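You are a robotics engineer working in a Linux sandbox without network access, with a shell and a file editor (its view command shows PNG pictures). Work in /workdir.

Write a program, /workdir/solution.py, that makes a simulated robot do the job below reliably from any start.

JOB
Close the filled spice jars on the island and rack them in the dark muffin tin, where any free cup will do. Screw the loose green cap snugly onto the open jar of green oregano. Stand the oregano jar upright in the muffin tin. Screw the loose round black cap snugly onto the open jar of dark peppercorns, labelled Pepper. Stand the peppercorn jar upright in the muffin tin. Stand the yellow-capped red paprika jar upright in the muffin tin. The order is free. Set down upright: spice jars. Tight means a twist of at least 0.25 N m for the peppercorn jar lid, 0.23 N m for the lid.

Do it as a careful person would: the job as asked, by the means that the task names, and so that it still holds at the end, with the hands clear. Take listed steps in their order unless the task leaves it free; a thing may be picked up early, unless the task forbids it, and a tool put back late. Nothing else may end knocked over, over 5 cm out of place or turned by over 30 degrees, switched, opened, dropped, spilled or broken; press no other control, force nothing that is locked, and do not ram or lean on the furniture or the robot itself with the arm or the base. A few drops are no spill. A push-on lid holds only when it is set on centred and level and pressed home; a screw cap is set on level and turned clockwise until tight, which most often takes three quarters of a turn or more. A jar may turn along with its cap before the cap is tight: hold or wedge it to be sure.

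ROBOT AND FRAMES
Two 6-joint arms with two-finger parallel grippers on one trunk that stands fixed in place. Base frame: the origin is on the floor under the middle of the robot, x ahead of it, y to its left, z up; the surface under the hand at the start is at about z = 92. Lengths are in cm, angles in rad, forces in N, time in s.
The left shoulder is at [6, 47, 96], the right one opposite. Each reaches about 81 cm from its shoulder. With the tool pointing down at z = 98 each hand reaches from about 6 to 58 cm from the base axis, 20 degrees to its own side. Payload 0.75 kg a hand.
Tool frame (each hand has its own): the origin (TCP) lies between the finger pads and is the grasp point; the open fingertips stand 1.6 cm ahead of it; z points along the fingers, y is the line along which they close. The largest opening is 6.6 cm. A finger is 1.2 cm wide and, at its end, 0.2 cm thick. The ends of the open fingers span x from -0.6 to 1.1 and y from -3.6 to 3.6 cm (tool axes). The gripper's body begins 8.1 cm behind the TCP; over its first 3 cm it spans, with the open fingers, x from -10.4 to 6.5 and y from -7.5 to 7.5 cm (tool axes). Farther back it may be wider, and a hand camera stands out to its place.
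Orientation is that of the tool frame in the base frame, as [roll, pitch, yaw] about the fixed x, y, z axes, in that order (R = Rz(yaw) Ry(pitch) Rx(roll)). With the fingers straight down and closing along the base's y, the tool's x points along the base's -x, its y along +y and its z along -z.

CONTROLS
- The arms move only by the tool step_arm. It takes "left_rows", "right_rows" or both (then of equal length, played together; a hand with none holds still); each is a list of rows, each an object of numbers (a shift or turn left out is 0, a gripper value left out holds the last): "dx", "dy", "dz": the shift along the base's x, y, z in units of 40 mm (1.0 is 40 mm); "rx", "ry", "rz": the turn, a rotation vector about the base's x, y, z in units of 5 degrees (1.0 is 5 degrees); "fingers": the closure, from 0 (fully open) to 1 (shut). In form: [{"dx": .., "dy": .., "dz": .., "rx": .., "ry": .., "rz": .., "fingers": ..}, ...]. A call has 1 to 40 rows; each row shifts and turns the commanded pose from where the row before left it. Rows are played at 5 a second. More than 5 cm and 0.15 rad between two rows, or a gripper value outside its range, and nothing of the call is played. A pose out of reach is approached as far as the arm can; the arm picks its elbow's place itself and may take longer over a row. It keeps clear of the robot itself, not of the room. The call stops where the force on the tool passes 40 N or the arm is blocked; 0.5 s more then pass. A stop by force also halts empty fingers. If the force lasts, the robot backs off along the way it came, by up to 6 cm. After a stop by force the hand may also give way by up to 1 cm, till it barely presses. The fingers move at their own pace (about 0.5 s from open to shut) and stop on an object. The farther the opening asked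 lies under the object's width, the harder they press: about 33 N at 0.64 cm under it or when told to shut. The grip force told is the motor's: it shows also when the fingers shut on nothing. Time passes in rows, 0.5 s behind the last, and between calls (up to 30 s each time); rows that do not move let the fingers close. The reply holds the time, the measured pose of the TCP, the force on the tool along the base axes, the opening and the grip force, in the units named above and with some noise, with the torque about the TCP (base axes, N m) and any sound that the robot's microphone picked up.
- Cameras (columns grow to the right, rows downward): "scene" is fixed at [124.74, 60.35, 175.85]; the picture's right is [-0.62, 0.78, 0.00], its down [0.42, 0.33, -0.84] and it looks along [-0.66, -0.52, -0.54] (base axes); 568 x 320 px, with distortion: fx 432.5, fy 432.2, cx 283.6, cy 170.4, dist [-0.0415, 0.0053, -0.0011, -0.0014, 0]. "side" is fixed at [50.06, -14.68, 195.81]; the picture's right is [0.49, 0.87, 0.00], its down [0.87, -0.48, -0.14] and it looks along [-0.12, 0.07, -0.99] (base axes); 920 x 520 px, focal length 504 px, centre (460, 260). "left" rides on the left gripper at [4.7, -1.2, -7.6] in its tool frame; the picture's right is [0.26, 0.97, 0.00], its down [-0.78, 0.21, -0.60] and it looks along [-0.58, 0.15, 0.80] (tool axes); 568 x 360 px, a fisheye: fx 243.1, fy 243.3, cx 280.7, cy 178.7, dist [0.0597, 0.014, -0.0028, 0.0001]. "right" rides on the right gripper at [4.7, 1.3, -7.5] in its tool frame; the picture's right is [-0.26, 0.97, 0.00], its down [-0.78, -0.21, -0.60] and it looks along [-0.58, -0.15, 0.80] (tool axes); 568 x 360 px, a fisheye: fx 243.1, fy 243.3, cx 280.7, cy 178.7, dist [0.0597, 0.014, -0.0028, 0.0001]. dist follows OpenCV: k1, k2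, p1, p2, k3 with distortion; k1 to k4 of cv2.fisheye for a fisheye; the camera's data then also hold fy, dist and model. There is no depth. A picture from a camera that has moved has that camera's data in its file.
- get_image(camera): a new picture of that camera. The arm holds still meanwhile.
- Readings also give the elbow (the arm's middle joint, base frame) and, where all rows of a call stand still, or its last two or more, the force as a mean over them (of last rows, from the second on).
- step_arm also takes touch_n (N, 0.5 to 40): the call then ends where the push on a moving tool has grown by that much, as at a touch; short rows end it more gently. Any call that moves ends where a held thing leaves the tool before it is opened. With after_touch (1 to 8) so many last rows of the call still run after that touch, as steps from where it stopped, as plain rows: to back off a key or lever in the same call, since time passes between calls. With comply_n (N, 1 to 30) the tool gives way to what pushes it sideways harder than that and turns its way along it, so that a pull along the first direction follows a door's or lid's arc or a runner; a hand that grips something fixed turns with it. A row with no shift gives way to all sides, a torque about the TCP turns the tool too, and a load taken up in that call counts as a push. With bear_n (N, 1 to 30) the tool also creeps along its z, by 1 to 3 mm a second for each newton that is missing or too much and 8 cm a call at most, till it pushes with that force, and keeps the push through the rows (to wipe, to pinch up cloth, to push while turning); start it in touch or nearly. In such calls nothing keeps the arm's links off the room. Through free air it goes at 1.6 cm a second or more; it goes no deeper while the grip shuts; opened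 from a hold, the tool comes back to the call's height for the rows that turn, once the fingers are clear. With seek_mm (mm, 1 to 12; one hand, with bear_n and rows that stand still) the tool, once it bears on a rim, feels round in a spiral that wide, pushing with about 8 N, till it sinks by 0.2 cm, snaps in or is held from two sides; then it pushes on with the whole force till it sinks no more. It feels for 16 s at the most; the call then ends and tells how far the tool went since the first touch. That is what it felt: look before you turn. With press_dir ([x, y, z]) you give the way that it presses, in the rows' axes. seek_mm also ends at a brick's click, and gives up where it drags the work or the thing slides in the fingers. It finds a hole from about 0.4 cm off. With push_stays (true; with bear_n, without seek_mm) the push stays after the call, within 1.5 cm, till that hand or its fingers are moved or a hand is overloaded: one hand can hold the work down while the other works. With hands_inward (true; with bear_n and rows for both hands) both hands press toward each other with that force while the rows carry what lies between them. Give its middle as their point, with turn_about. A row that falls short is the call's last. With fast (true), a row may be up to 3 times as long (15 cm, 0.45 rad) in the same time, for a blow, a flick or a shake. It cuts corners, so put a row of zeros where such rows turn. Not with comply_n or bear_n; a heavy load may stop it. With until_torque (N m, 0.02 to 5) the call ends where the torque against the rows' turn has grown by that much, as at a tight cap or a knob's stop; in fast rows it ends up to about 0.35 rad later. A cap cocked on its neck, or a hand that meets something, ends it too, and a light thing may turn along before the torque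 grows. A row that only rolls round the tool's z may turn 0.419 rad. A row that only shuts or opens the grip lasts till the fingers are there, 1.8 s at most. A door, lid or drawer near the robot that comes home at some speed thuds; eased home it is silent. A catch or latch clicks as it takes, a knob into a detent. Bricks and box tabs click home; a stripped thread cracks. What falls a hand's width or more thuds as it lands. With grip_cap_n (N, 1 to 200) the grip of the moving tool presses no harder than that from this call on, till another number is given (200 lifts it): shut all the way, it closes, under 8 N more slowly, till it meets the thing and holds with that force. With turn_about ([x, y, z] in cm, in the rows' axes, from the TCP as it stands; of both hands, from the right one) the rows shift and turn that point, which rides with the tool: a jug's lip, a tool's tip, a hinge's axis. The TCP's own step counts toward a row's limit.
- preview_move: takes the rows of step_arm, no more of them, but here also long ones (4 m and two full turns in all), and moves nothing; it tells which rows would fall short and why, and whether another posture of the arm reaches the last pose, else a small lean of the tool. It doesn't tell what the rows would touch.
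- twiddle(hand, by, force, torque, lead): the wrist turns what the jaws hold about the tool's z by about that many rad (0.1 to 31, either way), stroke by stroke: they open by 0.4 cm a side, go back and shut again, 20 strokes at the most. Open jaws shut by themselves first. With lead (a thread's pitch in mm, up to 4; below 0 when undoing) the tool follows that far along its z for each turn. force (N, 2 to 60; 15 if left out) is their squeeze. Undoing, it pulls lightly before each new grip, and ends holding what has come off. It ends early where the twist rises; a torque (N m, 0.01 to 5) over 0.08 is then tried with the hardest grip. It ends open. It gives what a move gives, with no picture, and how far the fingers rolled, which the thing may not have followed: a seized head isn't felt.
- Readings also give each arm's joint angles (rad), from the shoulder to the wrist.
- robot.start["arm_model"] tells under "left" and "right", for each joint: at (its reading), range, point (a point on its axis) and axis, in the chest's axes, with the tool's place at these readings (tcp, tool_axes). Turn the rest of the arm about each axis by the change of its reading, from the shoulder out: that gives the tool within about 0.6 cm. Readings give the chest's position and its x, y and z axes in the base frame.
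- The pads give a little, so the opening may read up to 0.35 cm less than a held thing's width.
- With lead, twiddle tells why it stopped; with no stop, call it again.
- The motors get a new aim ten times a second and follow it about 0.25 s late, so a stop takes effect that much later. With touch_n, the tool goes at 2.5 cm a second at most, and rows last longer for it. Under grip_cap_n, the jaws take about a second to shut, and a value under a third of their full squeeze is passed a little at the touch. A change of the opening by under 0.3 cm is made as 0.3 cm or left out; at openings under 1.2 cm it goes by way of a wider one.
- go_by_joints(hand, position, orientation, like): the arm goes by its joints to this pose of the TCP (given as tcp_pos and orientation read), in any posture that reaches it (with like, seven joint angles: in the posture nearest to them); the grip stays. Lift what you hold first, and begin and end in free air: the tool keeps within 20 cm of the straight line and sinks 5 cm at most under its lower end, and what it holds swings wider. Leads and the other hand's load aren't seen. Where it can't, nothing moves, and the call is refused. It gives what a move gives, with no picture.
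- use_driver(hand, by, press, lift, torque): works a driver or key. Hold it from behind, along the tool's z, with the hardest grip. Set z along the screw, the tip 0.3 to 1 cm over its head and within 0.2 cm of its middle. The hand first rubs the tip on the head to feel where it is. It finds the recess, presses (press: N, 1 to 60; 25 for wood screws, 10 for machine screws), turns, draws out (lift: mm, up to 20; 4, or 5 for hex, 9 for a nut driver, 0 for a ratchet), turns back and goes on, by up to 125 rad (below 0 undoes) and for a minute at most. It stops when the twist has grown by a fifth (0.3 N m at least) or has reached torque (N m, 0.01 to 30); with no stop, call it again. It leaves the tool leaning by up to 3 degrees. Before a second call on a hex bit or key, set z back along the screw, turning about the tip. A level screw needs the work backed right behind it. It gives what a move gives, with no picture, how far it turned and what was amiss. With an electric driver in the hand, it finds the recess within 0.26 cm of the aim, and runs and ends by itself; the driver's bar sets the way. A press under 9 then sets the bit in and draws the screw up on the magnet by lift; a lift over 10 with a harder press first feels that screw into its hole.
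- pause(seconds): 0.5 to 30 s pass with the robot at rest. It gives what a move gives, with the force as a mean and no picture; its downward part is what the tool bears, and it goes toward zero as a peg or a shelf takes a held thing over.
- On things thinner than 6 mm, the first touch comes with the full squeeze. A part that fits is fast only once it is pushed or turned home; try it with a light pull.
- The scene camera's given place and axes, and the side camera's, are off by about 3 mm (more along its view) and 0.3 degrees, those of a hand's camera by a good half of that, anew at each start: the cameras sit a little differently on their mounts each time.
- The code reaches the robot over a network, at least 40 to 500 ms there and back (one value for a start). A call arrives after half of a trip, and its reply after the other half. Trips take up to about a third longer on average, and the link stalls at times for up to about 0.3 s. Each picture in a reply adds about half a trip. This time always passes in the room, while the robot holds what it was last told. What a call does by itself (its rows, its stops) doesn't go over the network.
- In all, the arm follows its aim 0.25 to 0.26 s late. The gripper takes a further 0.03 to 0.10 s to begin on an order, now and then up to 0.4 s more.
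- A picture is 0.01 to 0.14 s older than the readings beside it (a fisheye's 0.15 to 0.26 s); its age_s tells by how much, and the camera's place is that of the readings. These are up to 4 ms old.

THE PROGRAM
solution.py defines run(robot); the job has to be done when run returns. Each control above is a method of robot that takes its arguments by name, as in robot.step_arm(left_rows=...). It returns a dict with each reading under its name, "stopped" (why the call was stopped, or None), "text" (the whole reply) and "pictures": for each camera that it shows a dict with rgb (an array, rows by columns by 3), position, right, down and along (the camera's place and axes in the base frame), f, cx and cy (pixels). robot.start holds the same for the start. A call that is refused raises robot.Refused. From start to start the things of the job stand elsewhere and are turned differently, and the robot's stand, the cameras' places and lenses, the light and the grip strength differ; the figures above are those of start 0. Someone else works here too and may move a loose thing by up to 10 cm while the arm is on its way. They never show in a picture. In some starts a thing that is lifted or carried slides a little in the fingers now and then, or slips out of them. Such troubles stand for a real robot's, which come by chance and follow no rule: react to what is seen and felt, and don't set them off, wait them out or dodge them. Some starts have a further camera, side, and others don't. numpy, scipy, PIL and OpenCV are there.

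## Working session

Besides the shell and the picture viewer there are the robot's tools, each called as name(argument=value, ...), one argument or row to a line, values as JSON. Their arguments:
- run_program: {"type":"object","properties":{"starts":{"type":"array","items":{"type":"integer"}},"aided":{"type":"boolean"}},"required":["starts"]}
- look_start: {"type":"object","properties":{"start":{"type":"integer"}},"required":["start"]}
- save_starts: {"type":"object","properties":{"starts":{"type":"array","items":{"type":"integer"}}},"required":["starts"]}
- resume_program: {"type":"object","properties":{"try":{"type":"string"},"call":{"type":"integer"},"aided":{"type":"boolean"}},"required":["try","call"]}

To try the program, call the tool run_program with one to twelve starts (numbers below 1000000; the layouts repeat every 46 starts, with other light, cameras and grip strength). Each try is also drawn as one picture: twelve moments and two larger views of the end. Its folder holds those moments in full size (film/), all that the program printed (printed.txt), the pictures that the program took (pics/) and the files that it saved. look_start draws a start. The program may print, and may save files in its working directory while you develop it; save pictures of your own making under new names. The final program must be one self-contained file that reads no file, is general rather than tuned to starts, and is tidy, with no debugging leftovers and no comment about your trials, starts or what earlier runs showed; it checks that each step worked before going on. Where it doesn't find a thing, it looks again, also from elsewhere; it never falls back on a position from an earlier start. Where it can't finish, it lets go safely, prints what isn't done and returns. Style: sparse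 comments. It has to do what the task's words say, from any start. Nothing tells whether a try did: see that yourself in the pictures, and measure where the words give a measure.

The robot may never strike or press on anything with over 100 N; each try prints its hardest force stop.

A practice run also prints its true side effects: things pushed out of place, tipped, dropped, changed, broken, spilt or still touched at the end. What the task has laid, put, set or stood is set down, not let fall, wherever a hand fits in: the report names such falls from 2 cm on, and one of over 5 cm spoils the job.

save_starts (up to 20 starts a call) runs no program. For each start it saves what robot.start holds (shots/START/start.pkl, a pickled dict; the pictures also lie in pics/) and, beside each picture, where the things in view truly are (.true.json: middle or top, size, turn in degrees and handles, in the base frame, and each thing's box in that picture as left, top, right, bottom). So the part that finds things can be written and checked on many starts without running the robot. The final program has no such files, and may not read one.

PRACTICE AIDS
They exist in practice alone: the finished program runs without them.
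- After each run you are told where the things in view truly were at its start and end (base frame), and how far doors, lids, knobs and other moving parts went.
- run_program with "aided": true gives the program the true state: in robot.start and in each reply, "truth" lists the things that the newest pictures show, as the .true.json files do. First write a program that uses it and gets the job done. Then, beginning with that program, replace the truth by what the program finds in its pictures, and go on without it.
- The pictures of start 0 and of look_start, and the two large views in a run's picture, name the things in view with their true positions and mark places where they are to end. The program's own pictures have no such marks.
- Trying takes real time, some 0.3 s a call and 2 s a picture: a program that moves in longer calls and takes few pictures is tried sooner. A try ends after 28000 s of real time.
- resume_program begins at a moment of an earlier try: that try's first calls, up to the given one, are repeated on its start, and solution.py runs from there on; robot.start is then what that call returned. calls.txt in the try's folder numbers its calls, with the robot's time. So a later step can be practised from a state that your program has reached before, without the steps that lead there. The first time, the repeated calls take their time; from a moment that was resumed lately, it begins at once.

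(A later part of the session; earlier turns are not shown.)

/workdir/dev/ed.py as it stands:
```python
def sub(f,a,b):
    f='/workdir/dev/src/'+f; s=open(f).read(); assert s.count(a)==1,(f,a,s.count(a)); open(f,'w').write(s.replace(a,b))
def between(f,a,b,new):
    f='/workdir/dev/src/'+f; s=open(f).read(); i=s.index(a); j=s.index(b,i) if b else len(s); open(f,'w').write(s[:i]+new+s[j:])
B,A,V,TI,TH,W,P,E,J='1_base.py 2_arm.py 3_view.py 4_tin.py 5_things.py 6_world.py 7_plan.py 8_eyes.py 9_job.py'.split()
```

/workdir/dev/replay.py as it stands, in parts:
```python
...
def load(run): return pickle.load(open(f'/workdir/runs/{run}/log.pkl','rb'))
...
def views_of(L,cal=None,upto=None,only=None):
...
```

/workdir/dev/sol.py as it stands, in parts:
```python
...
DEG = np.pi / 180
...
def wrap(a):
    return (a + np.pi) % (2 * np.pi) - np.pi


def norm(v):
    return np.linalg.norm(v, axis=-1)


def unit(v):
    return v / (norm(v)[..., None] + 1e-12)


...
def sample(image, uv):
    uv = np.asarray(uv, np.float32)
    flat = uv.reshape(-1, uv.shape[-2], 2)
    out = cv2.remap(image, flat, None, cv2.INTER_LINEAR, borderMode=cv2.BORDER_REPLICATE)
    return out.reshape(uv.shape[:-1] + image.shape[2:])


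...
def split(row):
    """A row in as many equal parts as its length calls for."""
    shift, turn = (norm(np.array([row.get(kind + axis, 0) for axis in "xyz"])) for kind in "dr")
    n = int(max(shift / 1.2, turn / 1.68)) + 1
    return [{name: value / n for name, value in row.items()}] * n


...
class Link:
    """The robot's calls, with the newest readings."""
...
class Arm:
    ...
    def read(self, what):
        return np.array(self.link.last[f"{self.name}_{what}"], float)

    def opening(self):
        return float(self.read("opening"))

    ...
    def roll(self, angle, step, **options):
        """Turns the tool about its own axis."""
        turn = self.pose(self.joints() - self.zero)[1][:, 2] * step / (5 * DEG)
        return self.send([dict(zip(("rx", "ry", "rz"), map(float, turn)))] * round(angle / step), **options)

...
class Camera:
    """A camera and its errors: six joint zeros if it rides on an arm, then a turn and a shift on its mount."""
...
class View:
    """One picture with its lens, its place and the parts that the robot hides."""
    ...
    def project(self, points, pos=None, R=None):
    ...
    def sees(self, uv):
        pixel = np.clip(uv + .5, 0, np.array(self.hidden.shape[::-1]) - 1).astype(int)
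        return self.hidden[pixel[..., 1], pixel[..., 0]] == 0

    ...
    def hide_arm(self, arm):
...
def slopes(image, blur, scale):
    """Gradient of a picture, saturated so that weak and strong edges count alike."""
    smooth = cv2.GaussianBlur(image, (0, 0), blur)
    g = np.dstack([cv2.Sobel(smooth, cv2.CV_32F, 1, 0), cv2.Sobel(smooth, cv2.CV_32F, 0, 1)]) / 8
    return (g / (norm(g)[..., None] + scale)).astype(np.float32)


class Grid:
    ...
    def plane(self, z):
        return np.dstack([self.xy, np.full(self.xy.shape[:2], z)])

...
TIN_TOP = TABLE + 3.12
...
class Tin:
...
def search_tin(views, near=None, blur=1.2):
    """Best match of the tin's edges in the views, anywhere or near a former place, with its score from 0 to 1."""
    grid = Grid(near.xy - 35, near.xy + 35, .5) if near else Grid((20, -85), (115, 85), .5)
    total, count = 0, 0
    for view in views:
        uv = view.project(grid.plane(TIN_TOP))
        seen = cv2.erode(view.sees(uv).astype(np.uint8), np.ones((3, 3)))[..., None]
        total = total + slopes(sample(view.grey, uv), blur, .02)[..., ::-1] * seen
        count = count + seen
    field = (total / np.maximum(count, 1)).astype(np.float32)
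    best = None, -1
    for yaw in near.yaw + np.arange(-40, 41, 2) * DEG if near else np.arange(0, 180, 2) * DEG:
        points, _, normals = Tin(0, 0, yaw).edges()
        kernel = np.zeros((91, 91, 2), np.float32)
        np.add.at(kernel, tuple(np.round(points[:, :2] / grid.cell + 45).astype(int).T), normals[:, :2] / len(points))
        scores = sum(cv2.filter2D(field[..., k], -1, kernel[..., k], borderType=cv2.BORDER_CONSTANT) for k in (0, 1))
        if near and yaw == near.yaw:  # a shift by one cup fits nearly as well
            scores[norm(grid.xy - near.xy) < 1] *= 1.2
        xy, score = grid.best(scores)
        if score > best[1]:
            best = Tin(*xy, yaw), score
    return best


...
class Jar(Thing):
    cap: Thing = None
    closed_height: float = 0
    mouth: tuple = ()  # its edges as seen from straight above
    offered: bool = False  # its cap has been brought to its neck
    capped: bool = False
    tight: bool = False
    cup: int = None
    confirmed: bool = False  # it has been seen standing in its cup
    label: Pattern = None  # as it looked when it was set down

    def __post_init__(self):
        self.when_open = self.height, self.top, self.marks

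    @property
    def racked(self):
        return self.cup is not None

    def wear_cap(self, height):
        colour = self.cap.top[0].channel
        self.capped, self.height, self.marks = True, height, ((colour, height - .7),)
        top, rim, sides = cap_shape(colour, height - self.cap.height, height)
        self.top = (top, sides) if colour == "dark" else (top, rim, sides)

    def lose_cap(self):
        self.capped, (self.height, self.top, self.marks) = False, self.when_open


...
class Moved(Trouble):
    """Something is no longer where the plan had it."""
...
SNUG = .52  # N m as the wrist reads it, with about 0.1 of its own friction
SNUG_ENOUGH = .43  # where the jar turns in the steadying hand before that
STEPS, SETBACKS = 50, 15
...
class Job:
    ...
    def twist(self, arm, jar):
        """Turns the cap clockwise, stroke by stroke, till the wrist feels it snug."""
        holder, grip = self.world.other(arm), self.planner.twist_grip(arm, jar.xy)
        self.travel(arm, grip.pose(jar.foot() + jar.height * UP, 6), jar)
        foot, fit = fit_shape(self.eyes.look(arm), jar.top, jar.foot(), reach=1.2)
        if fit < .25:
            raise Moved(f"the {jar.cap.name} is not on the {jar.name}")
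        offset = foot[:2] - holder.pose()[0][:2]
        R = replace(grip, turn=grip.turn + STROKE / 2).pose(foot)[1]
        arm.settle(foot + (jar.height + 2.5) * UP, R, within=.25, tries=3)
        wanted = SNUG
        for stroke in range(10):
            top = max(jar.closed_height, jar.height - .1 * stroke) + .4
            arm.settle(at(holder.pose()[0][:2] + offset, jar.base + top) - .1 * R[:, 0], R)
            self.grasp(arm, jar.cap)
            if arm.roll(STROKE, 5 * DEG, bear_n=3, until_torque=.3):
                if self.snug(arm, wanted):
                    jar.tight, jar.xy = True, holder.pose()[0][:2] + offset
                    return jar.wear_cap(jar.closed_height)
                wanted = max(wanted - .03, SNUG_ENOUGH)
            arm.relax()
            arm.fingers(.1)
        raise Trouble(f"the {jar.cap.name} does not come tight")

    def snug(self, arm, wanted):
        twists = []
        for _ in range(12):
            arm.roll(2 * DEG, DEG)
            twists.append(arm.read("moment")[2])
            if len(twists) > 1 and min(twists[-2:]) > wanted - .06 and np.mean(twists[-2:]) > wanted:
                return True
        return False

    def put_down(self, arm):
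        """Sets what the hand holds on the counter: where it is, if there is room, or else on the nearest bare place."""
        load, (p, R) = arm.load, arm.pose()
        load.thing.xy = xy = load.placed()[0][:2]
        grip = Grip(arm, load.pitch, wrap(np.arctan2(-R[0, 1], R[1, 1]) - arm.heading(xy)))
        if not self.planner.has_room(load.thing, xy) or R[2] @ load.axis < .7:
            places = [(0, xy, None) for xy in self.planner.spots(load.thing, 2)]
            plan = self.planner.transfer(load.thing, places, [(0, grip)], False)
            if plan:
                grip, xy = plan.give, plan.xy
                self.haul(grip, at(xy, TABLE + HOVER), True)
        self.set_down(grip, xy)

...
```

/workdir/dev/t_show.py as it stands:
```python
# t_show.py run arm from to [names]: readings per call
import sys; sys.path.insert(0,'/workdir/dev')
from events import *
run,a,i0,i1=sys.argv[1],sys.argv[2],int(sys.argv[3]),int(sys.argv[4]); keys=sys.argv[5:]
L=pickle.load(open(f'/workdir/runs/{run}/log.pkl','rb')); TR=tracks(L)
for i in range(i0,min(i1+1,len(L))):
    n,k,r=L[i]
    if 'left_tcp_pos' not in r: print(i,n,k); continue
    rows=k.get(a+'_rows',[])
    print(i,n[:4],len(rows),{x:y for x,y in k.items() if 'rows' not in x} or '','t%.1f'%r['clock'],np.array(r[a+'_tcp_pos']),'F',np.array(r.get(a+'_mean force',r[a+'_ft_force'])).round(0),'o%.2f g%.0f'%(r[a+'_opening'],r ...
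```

```bash
cd /workdir; python - <<'EOF'
import glob,re,ast,numpy as np
n=0;first=0
for f in sorted(glob.glob('runs/*/details.txt')):
    seq=[]
    for l in open(f):
        w=l.split(None,3)
        if w[1]!='snug': continue
        a=[tuple(map(float,x.split(':'))) for x in ast.literal_eval(w[3])]
        t=np.array([x[1] for x in a[2:]]); 
        if len(t)<2: continue
        m=(t[1:]+t[:-1])/2
        seq.append('%s turn%3d max%.2f@%d'%(w[2][0],abs(a[0][0]-a[1][0]),m.max(),m.argmax()))
        if w[2]=='True':
            n+=1
            if len(seq)>1: print(f[5:-12],' | '.join(seq))
            else: first+=1
            seq=[]
    if seq: print(f[5:-12],'END',' | '.join(seq))
print(n,first)
EOF
cat dev/t_tight.py | head -30
```

```text
022_start10 F turn 63 max0.52@9 | T turn  3 max0.54@7
025_start10 F turn 64 max0.51@6 | T turn 19 max0.66@1
025_start15 F turn 77 max0.50@2 | T turn  4 max0.60@7
026_start23 F turn 12 max0.50@9 | T turn 16 max0.68@1
026_start27 F turn 69 max0.52@7 | T turn  4 max0.49@2
026_start29 F turn 72 max0.49@3 | T turn  7 max0.66@1
026_start33 F turn 88 max0.44@4 | T turn  7 max0.54@2
027_start135 F turn 76 max0.57@5 | T turn  4 max0.52@2
029_start3 F turn 70 max0.49@1 | T turn 16 max0.53@6
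029_start3 F turn 87 max0.50@10 | T turn  3 max0.51@2
031_start14 F turn 76 max0.52@7 | T turn  3 max0.55@4
031_start33 F turn 70 max0.51@2 | T turn  3 max0.60@1
031_start33 F turn  8 max0.51@3 | T turn  3 max0.58@2
031_start7 F turn 10 max0.50@6 | T turn  4 max0.50@7
032_start36 F turn  7 max0.52@1 | T turn  3 max0.53@1
033_start201 F turn 89 max0.46@1 | F turn  4 max0.46@2 | F turn  5 max0.45@3 | F turn  4 max0.41@2 | F turn 30 max0.06@3 | T turn  9 max0.55@1
033_start201 F turn 79 max0.46@10 | T turn  4 max0.51@1
033_start210 F turn 81 max0.45@7 | F turn 10 max0.49@2 | F turn 50 max0.06@2 | T turn 14 max0.60@1
145 127
from t_fit import *
def rel(tr,p):
    J=[t for t in tr if t['name'].endswith('jar') and norm((t['centre']-p)[:2])<3]; C=[t for t in tr if 'lid' in t['name'] and norm((t['centre']-p)[:2])<3]
    return (J[0]['yaw'],C[0]['yaw'],C[0]['centre'][2]-J[0]['centre'][2],J[0]['name'][:3]) if J and C else None
for run in sys.argv[1:]:
    L=load(run); last=-99
    for i,(n,k,r) in enumerate(L):
        if k.get('until_torque') in (.3,.2):
            a='left' if 'left_rows' in k else 'right'; p=np.array(r[a+'_tcp_pos']); j=i
            while not any('fingers' in row for row in L[j][1].get(a+'_rows',[])): j+=1
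            S=[rel(L[m][2]['truth'],p) for m in range(i-1,j+2)]
            if None in S: print(' ?',end=''); continue
            d=[round((S[0][1]-S[0][0]-(s[1]-s[0])+90)%360-90) for s in S]
            if k['until_torque']==.2: print('\n',run[9:],S[0][3],'first',d[-1],end='')
            elif not r['stopped']: print(' +%d'%d[-1],end='')
            else: print(' [',' '.join('%d:%.0f'%(x,100*L[m][2][a+'_moment'][2]) for x,m in list(zip(d,range(i-1,j)))[1:]),'] end',d[-1],'jar',round((S[0][0]-S[-1][0]+180)%360-180),end='')
```

```bash
cd /workdir/dev; python t_show.py 033_start201 right 214 326 | awk 'NR%4==1' | cut -c1-110; cat t_pics.py; grep -n get_image /workdir/runs/033_start201/calls.txt | awk -F: '$1>210 && $1<345' | cut -c1-40 | tr '\n' ' '; ls /workdir/runs/033_start201/film
```

```text
214 step 2  t381.3 [37.5 14.6 97.5] F [ 6. 13. -1.] o4.41 g21
218 get_image {'camera': 'left'}
222 step 0  t395.4 [37.5 14.5 97.6] F [-2. -1. -0.] o4.41 g21
226 step 0  t400.8 [37.4 14.6 97.6] F [ 0. -0.  0.] o4.41 g21
230 step 0  t411.7 [37.4 14.6 97.6] F [-0.  0.  0.] o4.41 g21
234 step 0  t417.1 [37.3 14.7 97.7] F [0. 1. 0.] o4.41 g21
238 step 0  t426.3 [37.2 14.7 97.6] F [-1. -2.  1.] o4.41 g21
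242 step 0  t431.5 [37.2 14.7 97.6] F [-1. -2.  0.] o4.26 g18
246 step 0  t436.7 [37.1 14.7 97.5] F [-1.  0. -0.] o4.23 g17
250 step 0  t445.0 [37.2 14.7 97.5] F [-0.  2.  1.] o4.21 g21
254 step 0  t450.4 [37.3 14.7 97.6] F [-2. -0.  1.] o4.21 g20
258 step 0  t455.7 [37.3 14.7 97.6] F [-1. -0.  0.] o4.18 g20
262 step 0  t460.9 [37.2 14.7 97.6] F [-1.  1.  1.] o4.09 g19
266 step 0  t466.2 [37.2 14.7 97.5] F [-1.  1. -0.] o4.06 g18
270 step 0  t472.0 [37.5 14.6 97.6] F [ 1.  0. -0.] o4.06 g18
274 step 0  t477.4 [37.5 14.6 97.6] F [-2. -5. -1.] o4.06 g17
278 step 0  t482.6 [37.4 14.7 97.6] F [-1. -1.  1.] o4.03 g18
282 step 0  t488.3 [37.2 14.7 97.6] F [0. 5. 1.] o3.94 g19
286 step 0  t494.2 [37.3 14.7 97.6] F [1. 2. 2.] o3.92 g19
290 step 0 {'bear_n': 3, 'until_torque': 0.3} t499.9 [37.8 14.5 97.6] F [0. 1. 0.] o3.92 g19
294 step 0  t505.1 [37.7 14.5 97.6] F [-1.  1.  0.] o3.89 g18
298 step 0  t510.8 [37.7 14.5 97.6] F [-1.  1.  0.] o3.89 g19
302 step 0  t516.3 [37.7 14.5 97.5] F [-2. -3.  0.] o3.89 g19
306 step 0  t522.0 [37.9 14.4 97.5] F [-0. -2.  0.] o3.89 g18
310 step 0  t529.2 [38.3 14.2 97.5] F [0. 1. 2.] o3.86 g18
314 step 0  t534.5 [38.3 14.2 97.5] F [-1. -3.  0.] o3.86 g18
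318 step 0  t539.8 [38.3 14.2 97.5] F [-1. -1. -0.] o3.86 g18
322 step 0  t545.0 [38.3 14.3 97.5] F [-1. -2.  0.] o3.86 g17
326 step 0  t551.8 [39.5 13.6 97.5] F [ 4.  0. -0.] o3.83 g17
# t_pics.py run:call ... -> sheet of raw pictures
from t_fit import *
ims=[]; cache={}
cols=int(sys.argv[1])
for a in sys.argv[2:]:
    run,i=a.split(':'); L=cache.setdefault(run,None) or load(run); cache[run]=L
    p=list(L[int(i)][2]['pictures'].values())[0]; im=cv2.resize(p['rgb'][:,:,::-1],(568,360)).copy()
    cv2.putText(im,a[4:],(5,14),0,.5,(0,0,255),1); ims.append(im)
sheet(ims,cols)
218:218 389.5 s get_image 335:335 575.1 s get_image 336:336 575.7 s get_image 339:339 580.7 s get_image 342:342 585.4 s get_image 00_0s.png
01_68s.png
02_186s.png
03_266s.png
04_453s.png
05_606s.png
06_748s.png
07_866s.png
08_972s.png
09_1036s.png
10_1050s.png
11_1087s.png
```

```bash
cd /workdir/dev; python t_show.py 033_start210 right 165 262 | awk 'NR<24 || NR%6==1' | cut -c1-110;  grep -E "^#(16[5-9]|17|18|29|30)" /workdir/runs/033_start210/details.txt | grep -v "^#17 \|^#18 " | cut -c1-100; python - <<'EOF'
import glob,pickle,numpy as np,re
for f in sorted(glob.glob('/workdir/runs/03[13]*/log.pkl')+glob.glob('/workdir/runs/027*/log.pkl')):
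    L=pickle.load(open(f,'rb')); out=[]; last=-99
    for i,(n,k,r) in enumerate(L):
        if k.get('until_torque')==.3:
            h='right' if 'left_rows' in k else 'left'
            if i-last>30: out.append('%s o%.2f g%.0f reach%.0f'%(h[0],r[h+'_opening'],r[h+'_gripper_force'],np.hypot(r[h+'_tcp_pos'][0]-6,abs(r[h+'_tcp_pos'][1]-(47 if h=='left' else -47)))))
            last=i
    print(f[14:-8],*out,sep=' | ')
EOF
```

```text
165 step 0  t244.8 [ 29.  -56.6 117.4] F [0. 0. 0.] o6.61 g0
166 step 33  t252.3 [ 31.1   8.9 109.2] F [ -8. -18.  -9.] o6.61 g0
167 paus 0 {'seconds': 0.5} t253.3 [ 31.1   8.9 109.2] F [ -8. -19.  -8.] o6.61 g0
168 get_image {'camera': 'right'}
169 step 5  t255.1 [34.2 14.7 99.8] F [1. 1. 5.] o6.61 g0
170 paus 0 {'seconds': 0.5} t256.2 [34.3 14.7 99.8] F [1. 1. 6.] o6.61 g0
171 get_image {'camera': 'right'}
172 step 3  t257.6 [35.9 18.4 99.3] F [-10. -21.   0.] o6.61 g0
173 paus 0 {'seconds': 0.5} t258.6 [35.9 18.5 99.3] F [ -9. -21.   1.] o6.61 g0
174 get_image {'camera': 'right'}
175 step 5  t260.4 [37.4 22.6 98.5] F [-11. -27.   0.] o6.61 g0
176 step 1  t261.2 [38.  22.6 98.6] F [-10. -28.   1.] o6.61 g0
177 step 1  t262.0 [38.  22.5 98.4] F [ 4.  8. -4.] o6.61 g0
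178 step 1  t262.7 [37.7 22.6 98.2] F [18. 25. -2.] o6.61 g0
179 step 1  t263.6 [37.6 22.6 98.2] F [ 7. 12. -5.] o6.61 g0
180 step 1  t264.4 [37.6 22.6 97.9] F [ 7. 11. -6.] o6.61 g0
181 step 1  t265.3 [37.6 22.6 98.3] F [ 2.  3. -7.] o6.61 g0
182 step 1  t266.0 [37.5 22.7 98.6] F [-2. -1. -6.] o6.61 g0
183 step 2  t267.2 [37.5 22.7 98.7] F [ 2.  6. -2.] o3.89 g23
184 step 2  t268.2 [37.6 22.7 98.8] F [ 1. -1. -0.] o3.89 g23
185 step 0  t271.8 [37.6 22.7 99. ] F [ 4.  6. -4.] o3.89 g23
186 paus 0 {'seconds': 0.5} t272.9 [37.5 22.7 99. ] F [ 3.  6. -3.] o3.89 g24
187 get_image {'camera': 'left'}
189 step 0  t276.2 [37.5 22.7 99.1] F [ 4.  4. -6.] o3.89 g23
195 step 0  t288.0 [37.4 22.7 99. ] F [ 2.  6. -3.] o3.89 g23
201 step 0  t297.9 [37.  22.9 99. ] F [-2. -4.  0.] o3.78 g21
207 step 0  t303.9 [37.  22.9 99. ] F [-1. -2. -0.] o3.75 g20
213 step 0  t309.9 [36.9 23.  99. ] F [-1. -1. -1.] o3.70 g18
219 step 0  t319.3 [37.1 22.9 98.8] F [-2. -3. -0.] o3.61 g22
225 step 0  t325.2 [37.  22.9 98.8] F [-2. -1. -1.] o3.58 g20
231 step 0  t331.3 [37.  22.9 98.8] F [-1. -1. -1.] o3.53 g20
237 step 0  t337.1 [37.1 22.9 98.8] F [ 0. -1.  0.] o3.53 g20
243 step 0  t345.7 [36.8 23.  98.7] F [-2. -3. -1.] o3.39 g21
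249 step 0  t351.6 [36.7 23.  98.7] F [-2. -2.  0.] o3.39 g20
255 step 0  t359.6 [36.8 23.  98.7] F [-1. -1.  1.] o3.39 g20
261 step 0  t365.2 [38.1 22.4 98.7] F [ 2. -2. -0.] o3.36 g20
#168 loc ore d27 shift 0.54 err None 
#171 loc ore d17 shift 0.20 err None 
#174 loc ore d13 shift 0.06 err None 
#183 grasp ore 3.89
#292 tin 8 0.5
#292 spot ore 0.51 [36.29 19.87]
#292 place ore 0.51 [36.29 19.87] None
#292 spot gre 0.05 None
#292 spot pep 0.39 [42.22 -2.44]
#292 place pep 0.39 [42.22 -2.44] None
#292 spot bla 0.68 [35.69 -0.54]
#295 loc ore d25 shift 0.57 err None 
#298 loc ore d17 shift 0.26 err None 
#301 loc ore d13 shift 0.08 err None 
#305 grasp ore 3.98
027_start126 | r o4.03 g33 reach76 | r o4.31 g32 reach75
027_start127 | r o4.31 g34 reach75 | r o3.95 g33 reach76
027_start128 | l o3.92 g29 reach70 | r o4.25 g29 reach73
027_start129 | r o3.86 g33 reach74 | l o4.20 g33 reach70
027_start130 | r o4.12 g30 reach75 | r o4.39 g30 reach71
027_start131 | l o4.26 g23 reach75 | l o4.00 g22 reach76
027_start132 | r o3.99 g31 reach77 | l o4.39 g32 reach62
027_start133 | r o3.98 g33 reach76 | r o4.25 g33 reach67
027_start134 | r o4.05 g26 reach66 | r o4.32 g26 reach70
027_start135 | r o4.03 g23 reach64 | r o4.40 g24 reach64
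027_start136 | r o3.94 g33 reach76 | r o4.35 g33 reach73
027_start137 | r o4.03 g29 reach76 | r o4.28 g30 reach73
031_start1 | r o4.03 g32 reach72 | r o4.37 g32 reach70
031_start14 | r o3.97 g24 reach74 | r o4.29 g24 reach70
031_start25 | l o4.36 g29 reach75 | r o3.93 g30 reach65
031_start33 | r o3.94 g21 reach76 | r o4.34 g21 reach67
031_start40 | r o3.97 g33 reach77 | l o4.40 g33 reach60
031_start7 | l o4.11 g24 reach70 | r o4.23 g24 reach65
033_start200 | r o3.96 g32 reach70 | l o4.25 g33 reach75
033_start201 | r o4.41 g21 reach69 | r o4.41 g21 reach67 | r o4.12 g20 reach76
033_start202 | r o4.01 g33 reach72 | r o4.39 g33 reach76
033_start203 | r o3.99 g33 reach72 | l o4.27 g32 reach64
033_start204 | r o3.89 g33 reach70 | l o4.22 g33 reach65
033_start205 | r o3.94 g24 reach74 | r o4.34 g24 reach76
033_start206
033_start207 | r o4.02 g33 reach76 | r o4.28 g32 reach71
033_start208 | l o4.15 g33 reach76 | l o3.90 g33 reach67
033_start209 | l o4.29 g34 reach76 | r o3.93 g32 reach64
033_start210 | r o3.89 g23 reach76 | r o3.81 g19 reach74 | l o4.45 g23 reach61
033_start211 | r o4.01 g32 reach76 | r o4.28 g32 reach67
```

```bash
cd /workdir/dev; python - <<'EOF'
import sys; sys.path.insert(0,'/workdir/dev')
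from ed import *
sub(J,'''SNUG_ENOUGH = .43  # where the jar turns in the steadying hand before that''','''SNUG_ENOUGH = .42, .39, .37  # stroke by stroke, where the jar turns in the steadying hand before that''')
sub(J,'''        wanted = SNUG
        for stroke in range(10):
''','''        width = holder.opening()
        for stroke in range(10):
            if holder.opening() < width - .35:
                raise Moved(f"the {jar.name} is working out of the {holder.name} hand")
''')
sub(J,'''                if self.snug(arm, wanted):
''','''                if self.snug(arm, holder) > SNUG_ENOUGH[min(jar.strains, 2)]:
''')
sub(J,'''                wanted = max(wanted - .03, SNUG_ENOUGH)
''','''                jar.strains += 1
''')
between(J,'    def snug(self, arm, wanted):','    def put_down(self, arm):','''    def snug(self, arm, holder):
        """Turns on in small steps till the cap is snug or the jar gives way. Returns the highest twist that lasted."""
        width, twists, best = holder.opening(), [0], 0
        for _ in range(12):
            arm.roll(2 * DEG, DEG)
            twists = [twists[-1], arm.read("moment")[2]]
            best = max(best, min(np.mean(twists), min(twists) + .06))
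            if best > SNUG or holder.opening() < width - .15:
                break
        return best

''')
sub(TH,'''    tight: bool = False
''','''    tight: bool = False
    strains: int = 0  # strokes that met resistance without coming tight
''')
sub(TI,'''        seen = cv2.erode(view.sees(uv).astype(np.uint8), np.ones((3, 3)))[..., None]
        total = total + slopes(sample(view.grey, uv), blur, .02)[..., ::-1] * seen
        count = count + seen
    field = (total / np.maximum(count, 1)).astype(np.float32)
''','''        sureness = ((view.pos[2] - TIN_TOP) / norm(view.pos - plane) ** 2) ** 2  # a grazing view errs far
        w = (cv2.erode(view.sees(uv).astype(np.uint8), np.ones((3, 3))) * sureness)[..., None]
        total, weight = total + w * slopes(sample(view.grey, uv), blur, .02)[..., ::-1], weight + w
    field = (total / (weight + 1e-12)).astype(np.float32)
''')
sub(TI,'''    total, count = 0, 0
    for view in views:
        uv = view.project(grid.plane(TIN_TOP))
''','''    plane, total, weight = grid.plane(TIN_TOP), 0, 0
    for view in views:
        uv = view.project(plane)
''')
EOF
cat ed.py; grep -n "def snug" -A16 src/9_job.py; cat src/[1-9]_*.py > sol.py; cat t_tin.py
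```

```text
def sub(f,a,b):
    f='/workdir/dev/src/'+f; s=open(f).read(); assert s.count(a)==1,(f,a,s.count(a)); open(f,'w').write(s.replace(a,b))
def between(f,a,b,new):
    f='/workdir/dev/src/'+f; s=open(f).read(); i=s.index(a); j=s.index(b,i) if b else len(s); open(f,'w').write(s[:i]+new+s[j:])
B,A,V,TI,TH,W,P,E,J='1_base.py 2_arm.py 3_view.py 4_tin.py 5_things.py 6_world.py 7_plan.py 8_eyes.py 9_job.py'.split()
321:    def snug(self, arm, holder):
322-        """Turns on in small steps till the cap is snug or the jar gives way. Returns the highest twist that lasted."""
323-        width, twists, best = holder.opening(), [0], 0
324-        for _ in range(12):
325-            arm.roll(2 * DEG, DEG)
326-            twists = [twists[-1], arm.read("moment")[2]]
327-            best = max(best, min(np.mean(twists), min(twists) + .06))
328-            if best > SNUG or holder.opening() < width - .15:
329-                break
330-        return best
331-
332-    def put_down(self, arm):
333-        """Sets what the hand holds on the counter: where it is, if there is room, or else on the nearest bare place."""
334-        load, (p, R) = arm.load, arm.pose()
335-        load.thing.xy = xy = load.placed()[0][:2]
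336-        grip = Grip(arm, load.pitch, wrap(np.arctan2(-R[0, 1], R[1, 1]) - arm.heading(xy)))
337-        if not self.planner.has_room(load.thing, xy) or R[2] @ load.axis < .7:
import sys,time; sys.path.insert(0,'dev')
from sol import *; import pickle, os; from summ2 import things
for s in sorted(int(x) for x in os.listdir('shots')):
    d=pickle.load(open(f'shots/{s}/start.pkl','rb')); t=things(s)['tin']
    class R_: start=d
    l=Link(R_); arms=[Arm(l,n) for n in ('left','right')]; out=[]
    t0=time.time()
    for c in ('scene','side'):
        if c not in d['pictures']: continue
        v=View(d['pictures'][c]); [v.hide_arm(a) for a in arms]
        tin,sc=search_tin([v]); e=norm(tin.xy-t['centre'][:2]); a=wrap(2*(tin.yaw-t['yaw']*DEG))/2/DEG
        out.append('%s %.2f %.1f %4.1f%s'%(c,sc,e,a,' BAD' if e>1.5 or abs(a)>3 else ''))
    print(s,*out,end=' | ' if s%2==0 else '\n')
print(time.time()-t0)
```

save_starts(
  starts=[320,321,322,323,324,325,326,327,328,329,330,331,332,333,334,335,336,337,338,339],
)

```text
shots/320: start.pkl, pics/000_scene.true.json, pics/000_right.true.json, pics/000_left.true.json, pics/000_side.true.json
shots/321: start.pkl, pics/000_scene.true.json, pics/000_right.true.json, pics/000_left.true.json, pics/000_side.true.json
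shots/322: start.pkl, pics/000_scene.true.json, pics/000_right.true.json, pics/000_left.true.json, pics/000_side.true.json
shots/323: start.pkl, pics/000_scene.true.json, pics/000_right.true.json, pics/000_left.true.json, pics/000_side.true.json
shots/324: start.pkl, pics/000_scene.true.json, pics/000_right.true.json, pics/000_left.true.json, pics/000_side.true.json
shots/325: start.pkl, pics/000_scene.true.json, pics/000_right.true.json, pics/000_left.true.json, pics/000_side.true.json
shots/326: start.pkl, pics/000_scene.true.json, pics/000_right.true.json, pics/000_left.true.json, pics/000_side.true.json
shots/327: start.pkl, pics/000_scene.true.json, pics/000_right.true.json, pics/000_left.true.json, pics/000_side.true.json
shots/328: start.pkl, pics/000_scene.true.json, pics/000_right.true.json, pics/000_left.true.json, pics/000_side.true.json
shots/329: start.pkl, pics/000_scene.true.json, pics/000_right.true.json, pics/000_left.true.json, pics/000_side.true.json
shots/330: start.pkl, pics/000_scene.true.json, pics/000_right.true.json, pics/000_left.true.json, pics/000_side.true.json
shots/331: start.pkl, pics/000_scene.true.json, pics/000_right.true.json, pics/000_left.true.json, pics/000_side.true.json
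shots/332: start.pkl, pics/000_scene.true.json, pics/000_right.true.json, pics/000_left.true.json, pics/000_side.true.json
shots/333: start.pkl, pics/000_scene.true.json, pics/000_right.true.json, pics/000_left.true.json, pics/000_side.true.json
shots/334: start.pkl, pics/000_scene.true.json, pics/000_right.true.json, pics/000_left.true.json, pics/000_side.true.json
shots/335: start.pkl, pics/000_scene.true.json, pics/000_right.true.json, pics/000_left.true.json, pics/000_side.true.json
shots/336: start.pkl, pics/000_scene.true.json, pics/000_right.true.json, pics/000_left.true.json, pics/000_side.true.json
shots/337: start.pkl, pics/000_scene.true.json, pics/000_right.true.json, pics/000_left.true.json, pics/000_side.true.json
shots/338: start.pkl, pics/000_scene.true.json, pics/000_right.true.json, pics/000_left.true.json, pics/000_side.true.json
shots/339: start.pkl, pics/000_scene.true.json, pics/000_right.true.json, pics/000_left.true.json, pics/000_side.true.json
```

save_starts(
  starts=[340,341,342,343,344,345,346,347,348,349,350,351,352,353,354,355,356,357,358,359],
)

```text
shots/340: start.pkl, pics/000_scene.true.json, pics/000_right.true.json, pics/000_left.true.json, pics/000_side.true.json
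shots/341: start.pkl, pics/000_scene.true.json, pics/000_right.true.json, pics/000_left.true.json, pics/000_side.true.json
shots/342: start.pkl, pics/000_scene.true.json, pics/000_right.true.json, pics/000_left.true.json, pics/000_side.true.json
shots/343: start.pkl, pics/000_scene.true.json, pics/000_right.true.json, pics/000_left.true.json, pics/000_side.true.json
shots/344: start.pkl, pics/000_scene.true.json, pics/000_right.true.json, pics/000_left.true.json, pics/000_side.true.json
shots/345: start.pkl, pics/000_scene.true.json, pics/000_right.true.json, pics/000_left.true.json, pics/000_side.true.json
shots/346: start.pkl, pics/000_scene.true.json, pics/000_right.true.json, pics/000_left.true.json, pics/000_side.true.json
shots/347: start.pkl, pics/000_scene.true.json, pics/000_right.true.json, pics/000_left.true.json, pics/000_side.true.json
shots/348: start.pkl, pics/000_scene.true.json, pics/000_right.true.json, pics/000_left.true.json, pics/000_side.true.json
shots/349: start.pkl, pics/000_scene.true.json, pics/000_right.true.json, pics/000_left.true.json, pics/000_side.true.json
shots/350: start.pkl, pics/000_scene.true.json, pics/000_right.true.json, pics/000_left.true.json, pics/000_side.true.json
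shots/351: start.pkl, pics/000_scene.true.json, pics/000_right.true.json, pics/000_left.true.json, pics/000_side.true.json
shots/352: start.pkl, pics/000_scene.true.json, pics/000_right.true.json, pics/000_left.true.json, pics/000_side.true.json
shots/353: start.pkl, pics/000_scene.true.json, pics/000_right.true.json, pics/000_left.true.json, pics/000_side.true.json
shots/354: start.pkl, pics/000_scene.true.json, pics/000_right.true.json, pics/000_left.true.json, pics/000_side.true.json
shots/355: start.pkl, pics/000_scene.true.json, pics/000_right.true.json, pics/000_left.true.json, pics/000_side.true.json
shots/356: start.pkl, pics/000_scene.true.json, pics/000_right.true.json, pics/000_left.true.json, pics/000_side.true.json
shots/357: start.pkl, pics/000_scene.true.json, pics/000_right.true.json, pics/000_left.true.json, pics/000_side.true.json
shots/358: start.pkl, pics/000_scene.true.json, pics/000_right.true.json, pics/000_left.true.json, pics/000_side.true.json
shots/359: start.pkl, pics/000_scene.true.json, pics/000_right.true.json, pics/000_left.true.json, pics/000_side.true.json
```

```bash
cd /workdir/dev; cat > t_tin2.py <<'EOF'
import sys,time; sys.path.insert(0,'/workdir/dev')
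from sol import *; import pickle, os, json, glob
def tin_true(s):
    for f in glob.glob(f'/workdir/shots/{s}/pics/*.true.json'):
        d=json.load(open(f)); d=d if isinstance(d,list) else d.get('things',d)
        for t in d:
            if t['name']=='muffin tin': return t
n=0
for s in sorted(int(x) for x in os.listdir('/workdir/shots')):
    if s<int(sys.argv[1]): continue
    d=pickle.load(open(f'/workdir/shots/{s}/start.pkl','rb')); t=tin_true(s)
    class R_: start=d
    l=Link(R_); arms=[Arm(l,n) for n in ('left','right')]; out=[]; vs=[]; bad=False
    for c in ('scene','side'):
        if c not in d['pictures']: continue
        v=View(d['pictures'][c],Camera(c)); [v.hide_arm(a) for a in arms]; vs.append(v)
    for k,group in enumerate([[v] for v in vs]+[vs]):
        tin,sc=search_tin(group); e=norm(tin.xy-t['centre'][:2]); a=wrap(2*(tin.yaw-t['yaw']*DEG))/2/DEG
        el='' if k==len(vs) else 'el%2d d%3d '%(np.degrees(np.arcsin(unit(group[0].pos-t['centre'])[2])),norm(group[0].pos-t['centre']))
        b=e>1.5 or abs(a)>3; bad|=b or (k==len(vs) and sc<.55)
        out.append('%s%.2f %.1f %4.1f%s'%(el,sc,e,a,' BAD' if b else ''))
    n+=1
    if bad: print(s,*out,sep=' | ',flush=True)
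print(n)
EOF
ulimit -v 2500000; timeout 570 python t_tin2.py 0
```

```text
2 | el36 d110 0.73 0.9  1.0 | el13 d157 0.51 2.0  1.0 BAD | 0.70 0.9  1.0
3 | el35 d 97 0.30 6.2 -87.0 BAD | el68 d113 0.83 0.3  1.0 | 0.81 0.3  1.0
20 | el33 d102 0.42 6.3 89.0 BAD | el74 d119 0.86 0.1 -1.0 | 0.82 0.1 -1.0
22 | el28 d198 0.34 60.7 -3.0 BAD | el82 d106 0.87 0.3  1.0 | 0.87 0.3  1.0
23 | el51 d 89 0.68 0.5  1.0 | el37 d230 0.65 1.8  1.0 BAD | 0.73 0.5 -1.0
27 | el48 d174 0.73 1.6  0.0 BAD | el68 d112 0.86 0.1  0.0 | 0.78 0.1  0.0
29 | el62 d 99 0.83 0.7  0.0 | el26 d101 0.30 8.8  0.0 BAD | 0.81 0.4  0.0
35 | el51 d153 0.37 43.6 -2.0 BAD | el75 d118 0.87 0.3  0.0 | 0.85 0.3  0.0
39 | el49 d124 0.74 0.4  0.0 | el17 d154 0.37 51.5 -84.0 BAD | 0.73 0.8  0.0
42 | el35 d100 0.61 5.9 -88.0 BAD | el77 d104 0.83 0.5  0.0 | 0.79 0.5  0.0
47 | el47 d117 0.74 0.6 -1.0 | el21 d123 0.14 26.4 -43.0 BAD | 0.73 0.6 -1.0
49 | el36 d 97 0.35 5.8 -89.0 BAD | el70 d112 0.84 0.4  1.0 | 0.81 0.4  1.0
51 | el43 d109 0.75 0.4  0.0 | el44 d138 0.36 62.3 -8.0 BAD | 0.73 0.7  0.0
52 | el48 d 85 0.63 0.7  0.0 | el37 d219 0.71 1.6  0.0 BAD | 0.69 0.7  0.0
301 | el43 d114 0.27 4.0 89.0 BAD | el79 d107 0.86 0.2 -1.0 | 0.81 0.2  1.0
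302 | el34 d 99 0.43 5.7 -90.0 BAD | el77 d103 0.80 0.2  0.0 | 0.78 0.2  0.0
304 | el43 d119 0.40 3.9 88.0 BAD | el76 d117 0.86 0.5  0.0 | 0.83 0.7  0.0
305 | el41 d136 0.34 64.2 16.0 BAD | el78 d107 0.87 0.4  0.0 | 0.86 0.4  0.0
309 | el42 d187 0.54 6.3 89.0 BAD | el76 d110 0.85 0.3  1.0 | 0.84 0.3  1.0
311 | el34 d123 0.67 1.5  0.0 BAD | el80 d111 0.87 0.2  0.0 | 0.79 0.5  0.0
315 | el40 d199 0.46 6.3 -88.0 BAD | el72 d119 0.85 0.4  0.0 | 0.83 0.2  0.0
318 | el41 d114 0.74 0.2  0.0 | el18 d140 0.45 5.9 -90.0 BAD | 0.72 0.2  0.0
324 | el29 d250 0.37 37.4  5.0 BAD | el68 d115 0.85 0.5  1.0 | 0.85 0.5  1.0
325 | el37 d 97 0.51 4.8 89.0 BAD | el65 d113 0.82 0.7  1.0 | 0.78 0.7  1.0
327 | el38 d113 0.73 1.1  0.0 | el40 d178 0.35 64.1 -10.0 BAD | 0.69 1.1  0.0
328 | el51 d 93 0.63 0.0  0.0 | el30 d128 0.59 7.5  0.0 BAD | 0.64 0.5  0.0
339 | el52 d105 0.75 0.5  0.0 | el25 d105 0.49 8.0  0.0 BAD | 0.71 0.2  0.0
342 | el33 d102 0.59 5.5 89.0 BAD | el77 d120 0.85 0.4 -1.0 | 0.81 0.1 -1.0
348 | el37 d141 0.34 56.9 -86.0 BAD | el78 d142 0.86 0.2  0.0 | 0.86 0.2  0.0
350 | el35 d114 0.40 56.4 -12.0 BAD | el85 d109 0.74 0.5  0.0 | 0.72 0.5  0.0
351 | el45 d115 0.73 0.4  0.0 | el19 d101 0.72 1.5  0.0 BAD | 0.60 0.4  0.0
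114
```

```bash
cd /workdir; ls shots/*/pics/000_side.png | wc -l; ls shots | wc -l; cat dev/x_noside.py; cat > dev/t_tin3.py <<'EOF'
# first tin from the parked overview of logged runs: scene alone and both
from replay import *
import re
seen=set()
for f in sorted(glob.glob('/workdir/runs/*/cal.pkl'),reverse=True):
    run=f.split('/')[-2]; s=run.split('start')[-1]
    if s in seen or run<'020' or not os.path.exists(f[:-7]+'log.pkl'): continue
    L=load(run)
    if len(L)<45 or L[3][0]!='get_image': continue
    seen.add(s); t=Tin(*pickle.load(open(f,'rb'))[1]); arms,cams,V=views_of(L,upto=5); vs=list(V.values()); out=[]; bad=False
    for group in [vs[:1],vs][:len(vs)]:
        tin,sc=search_tin(group); e=norm(tin.xy-t.xy); a=wrap(2*(tin.yaw-t.yaw))/2/DEG; b=e>1.5 or abs(a)>3; bad|=b or sc<.6
        out.append('%.2f %.1f %4.1f%s'%(sc,e,a,' BAD' if b else ''))
    if bad: print(run,*out,sep=' | ',flush=True)
print(len(seen))
EOF
cd dev; ulimit -v 2500000; timeout 570 python t_tin3.py
```

```text
114
114

_einit = Eyes.__init__
def _ei(self, link, world):
    _einit(self, link, world); self.cameras.pop('side', None)
Eyes.__init__ = _ei
033_start211 | 0.74 1.7 -0.6 BAD | 0.75 0.8 -0.6
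033_start210 | 0.72 1.9  0.9 BAD | 0.69 1.9  0.9 BAD
033_start206 | 0.73 4.5  4.6 BAD | 0.61 4.5  4.6 BAD
033_start204 | 0.74 1.5 -0.2 BAD | 0.75 0.7  1.8
032_start44 | 0.75 1.8 -0.7 BAD
029_start22 | 0.39 2.2 -0.4 BAD | 0.86 1.6 -0.4 BAD
029_start12 | 0.65 2.3 -0.7 BAD | 0.58 2.3 -0.7 BAD
027_start137 | 0.70 1.9  0.2 BAD | 0.79 0.9  0.2
026_start27 | 0.74 2.5 -0.8 BAD | 0.78 1.0 -0.8
026_start26 | 0.74 1.7  0.7 BAD | 0.77 1.7  0.7 BAD
025_start9 | 0.60 1.9  0.8 BAD | 0.76 0.9  0.8
025_start19 | 0.77 1.6 -1.0 BAD | 0.80 0.8 -1.0
025_start18 | 0.72 2.6  0.3 BAD | 0.59 2.3 -1.7 BAD
025_start17 | 0.81 1.6 -1.1 BAD | 0.80 1.2 -1.1
58
```

```bash
cd /workdir/dev; python - <<'EOF'
from replay import *
rows=[]
for f in sorted(glob.glob('/workdir/runs/*/cal.pkl')):
    run=f.split('/')[-2]
    if run<'022': continue
    cal,t=pickle.load(open(f,'rb'))
    z={n:e[Camera(n,n in('left','right')).spread>0]/Camera(n,n in('left','right')).spread[Camera(n,n in('left','right')).spread>0] for n,e in cal.items()}
    rows.append((run,*[norm(z[n]) if n in z else -1 for n in('left','right','scene','side')],max(abs(z[n]).max() for n in('left','right'))))
A=np.array([r[1:] for r in rows]); print(len(A)); print(np.percentile(A,[0,50,90,100],axis=0))
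for r in rows:
    if max(r[1:3])>4.6 or 0 in r[3:5] or max(r[3:5])>3.5: print(r[0],np.array(r[1:]))
EOF
```

```text
82
[[ 0.75  1.23  0.   -1.    0.8 ]
 [ 2.08  2.25  1.35  1.37  1.66]
 [ 3.49  3.07  2.37  2.57  2.17]
 [ 4.54  3.7   3.29  3.59  3.26]]
028_start12 [3.66 2.18 0.   2.04 1.85]
029_start12 [3.58 2.34 0.   1.72 1.86]
029_start22 [3.59 3.2  1.59 3.59 2.24]
033_start206 [4.54 2.92 0.   0.   3.26]
```

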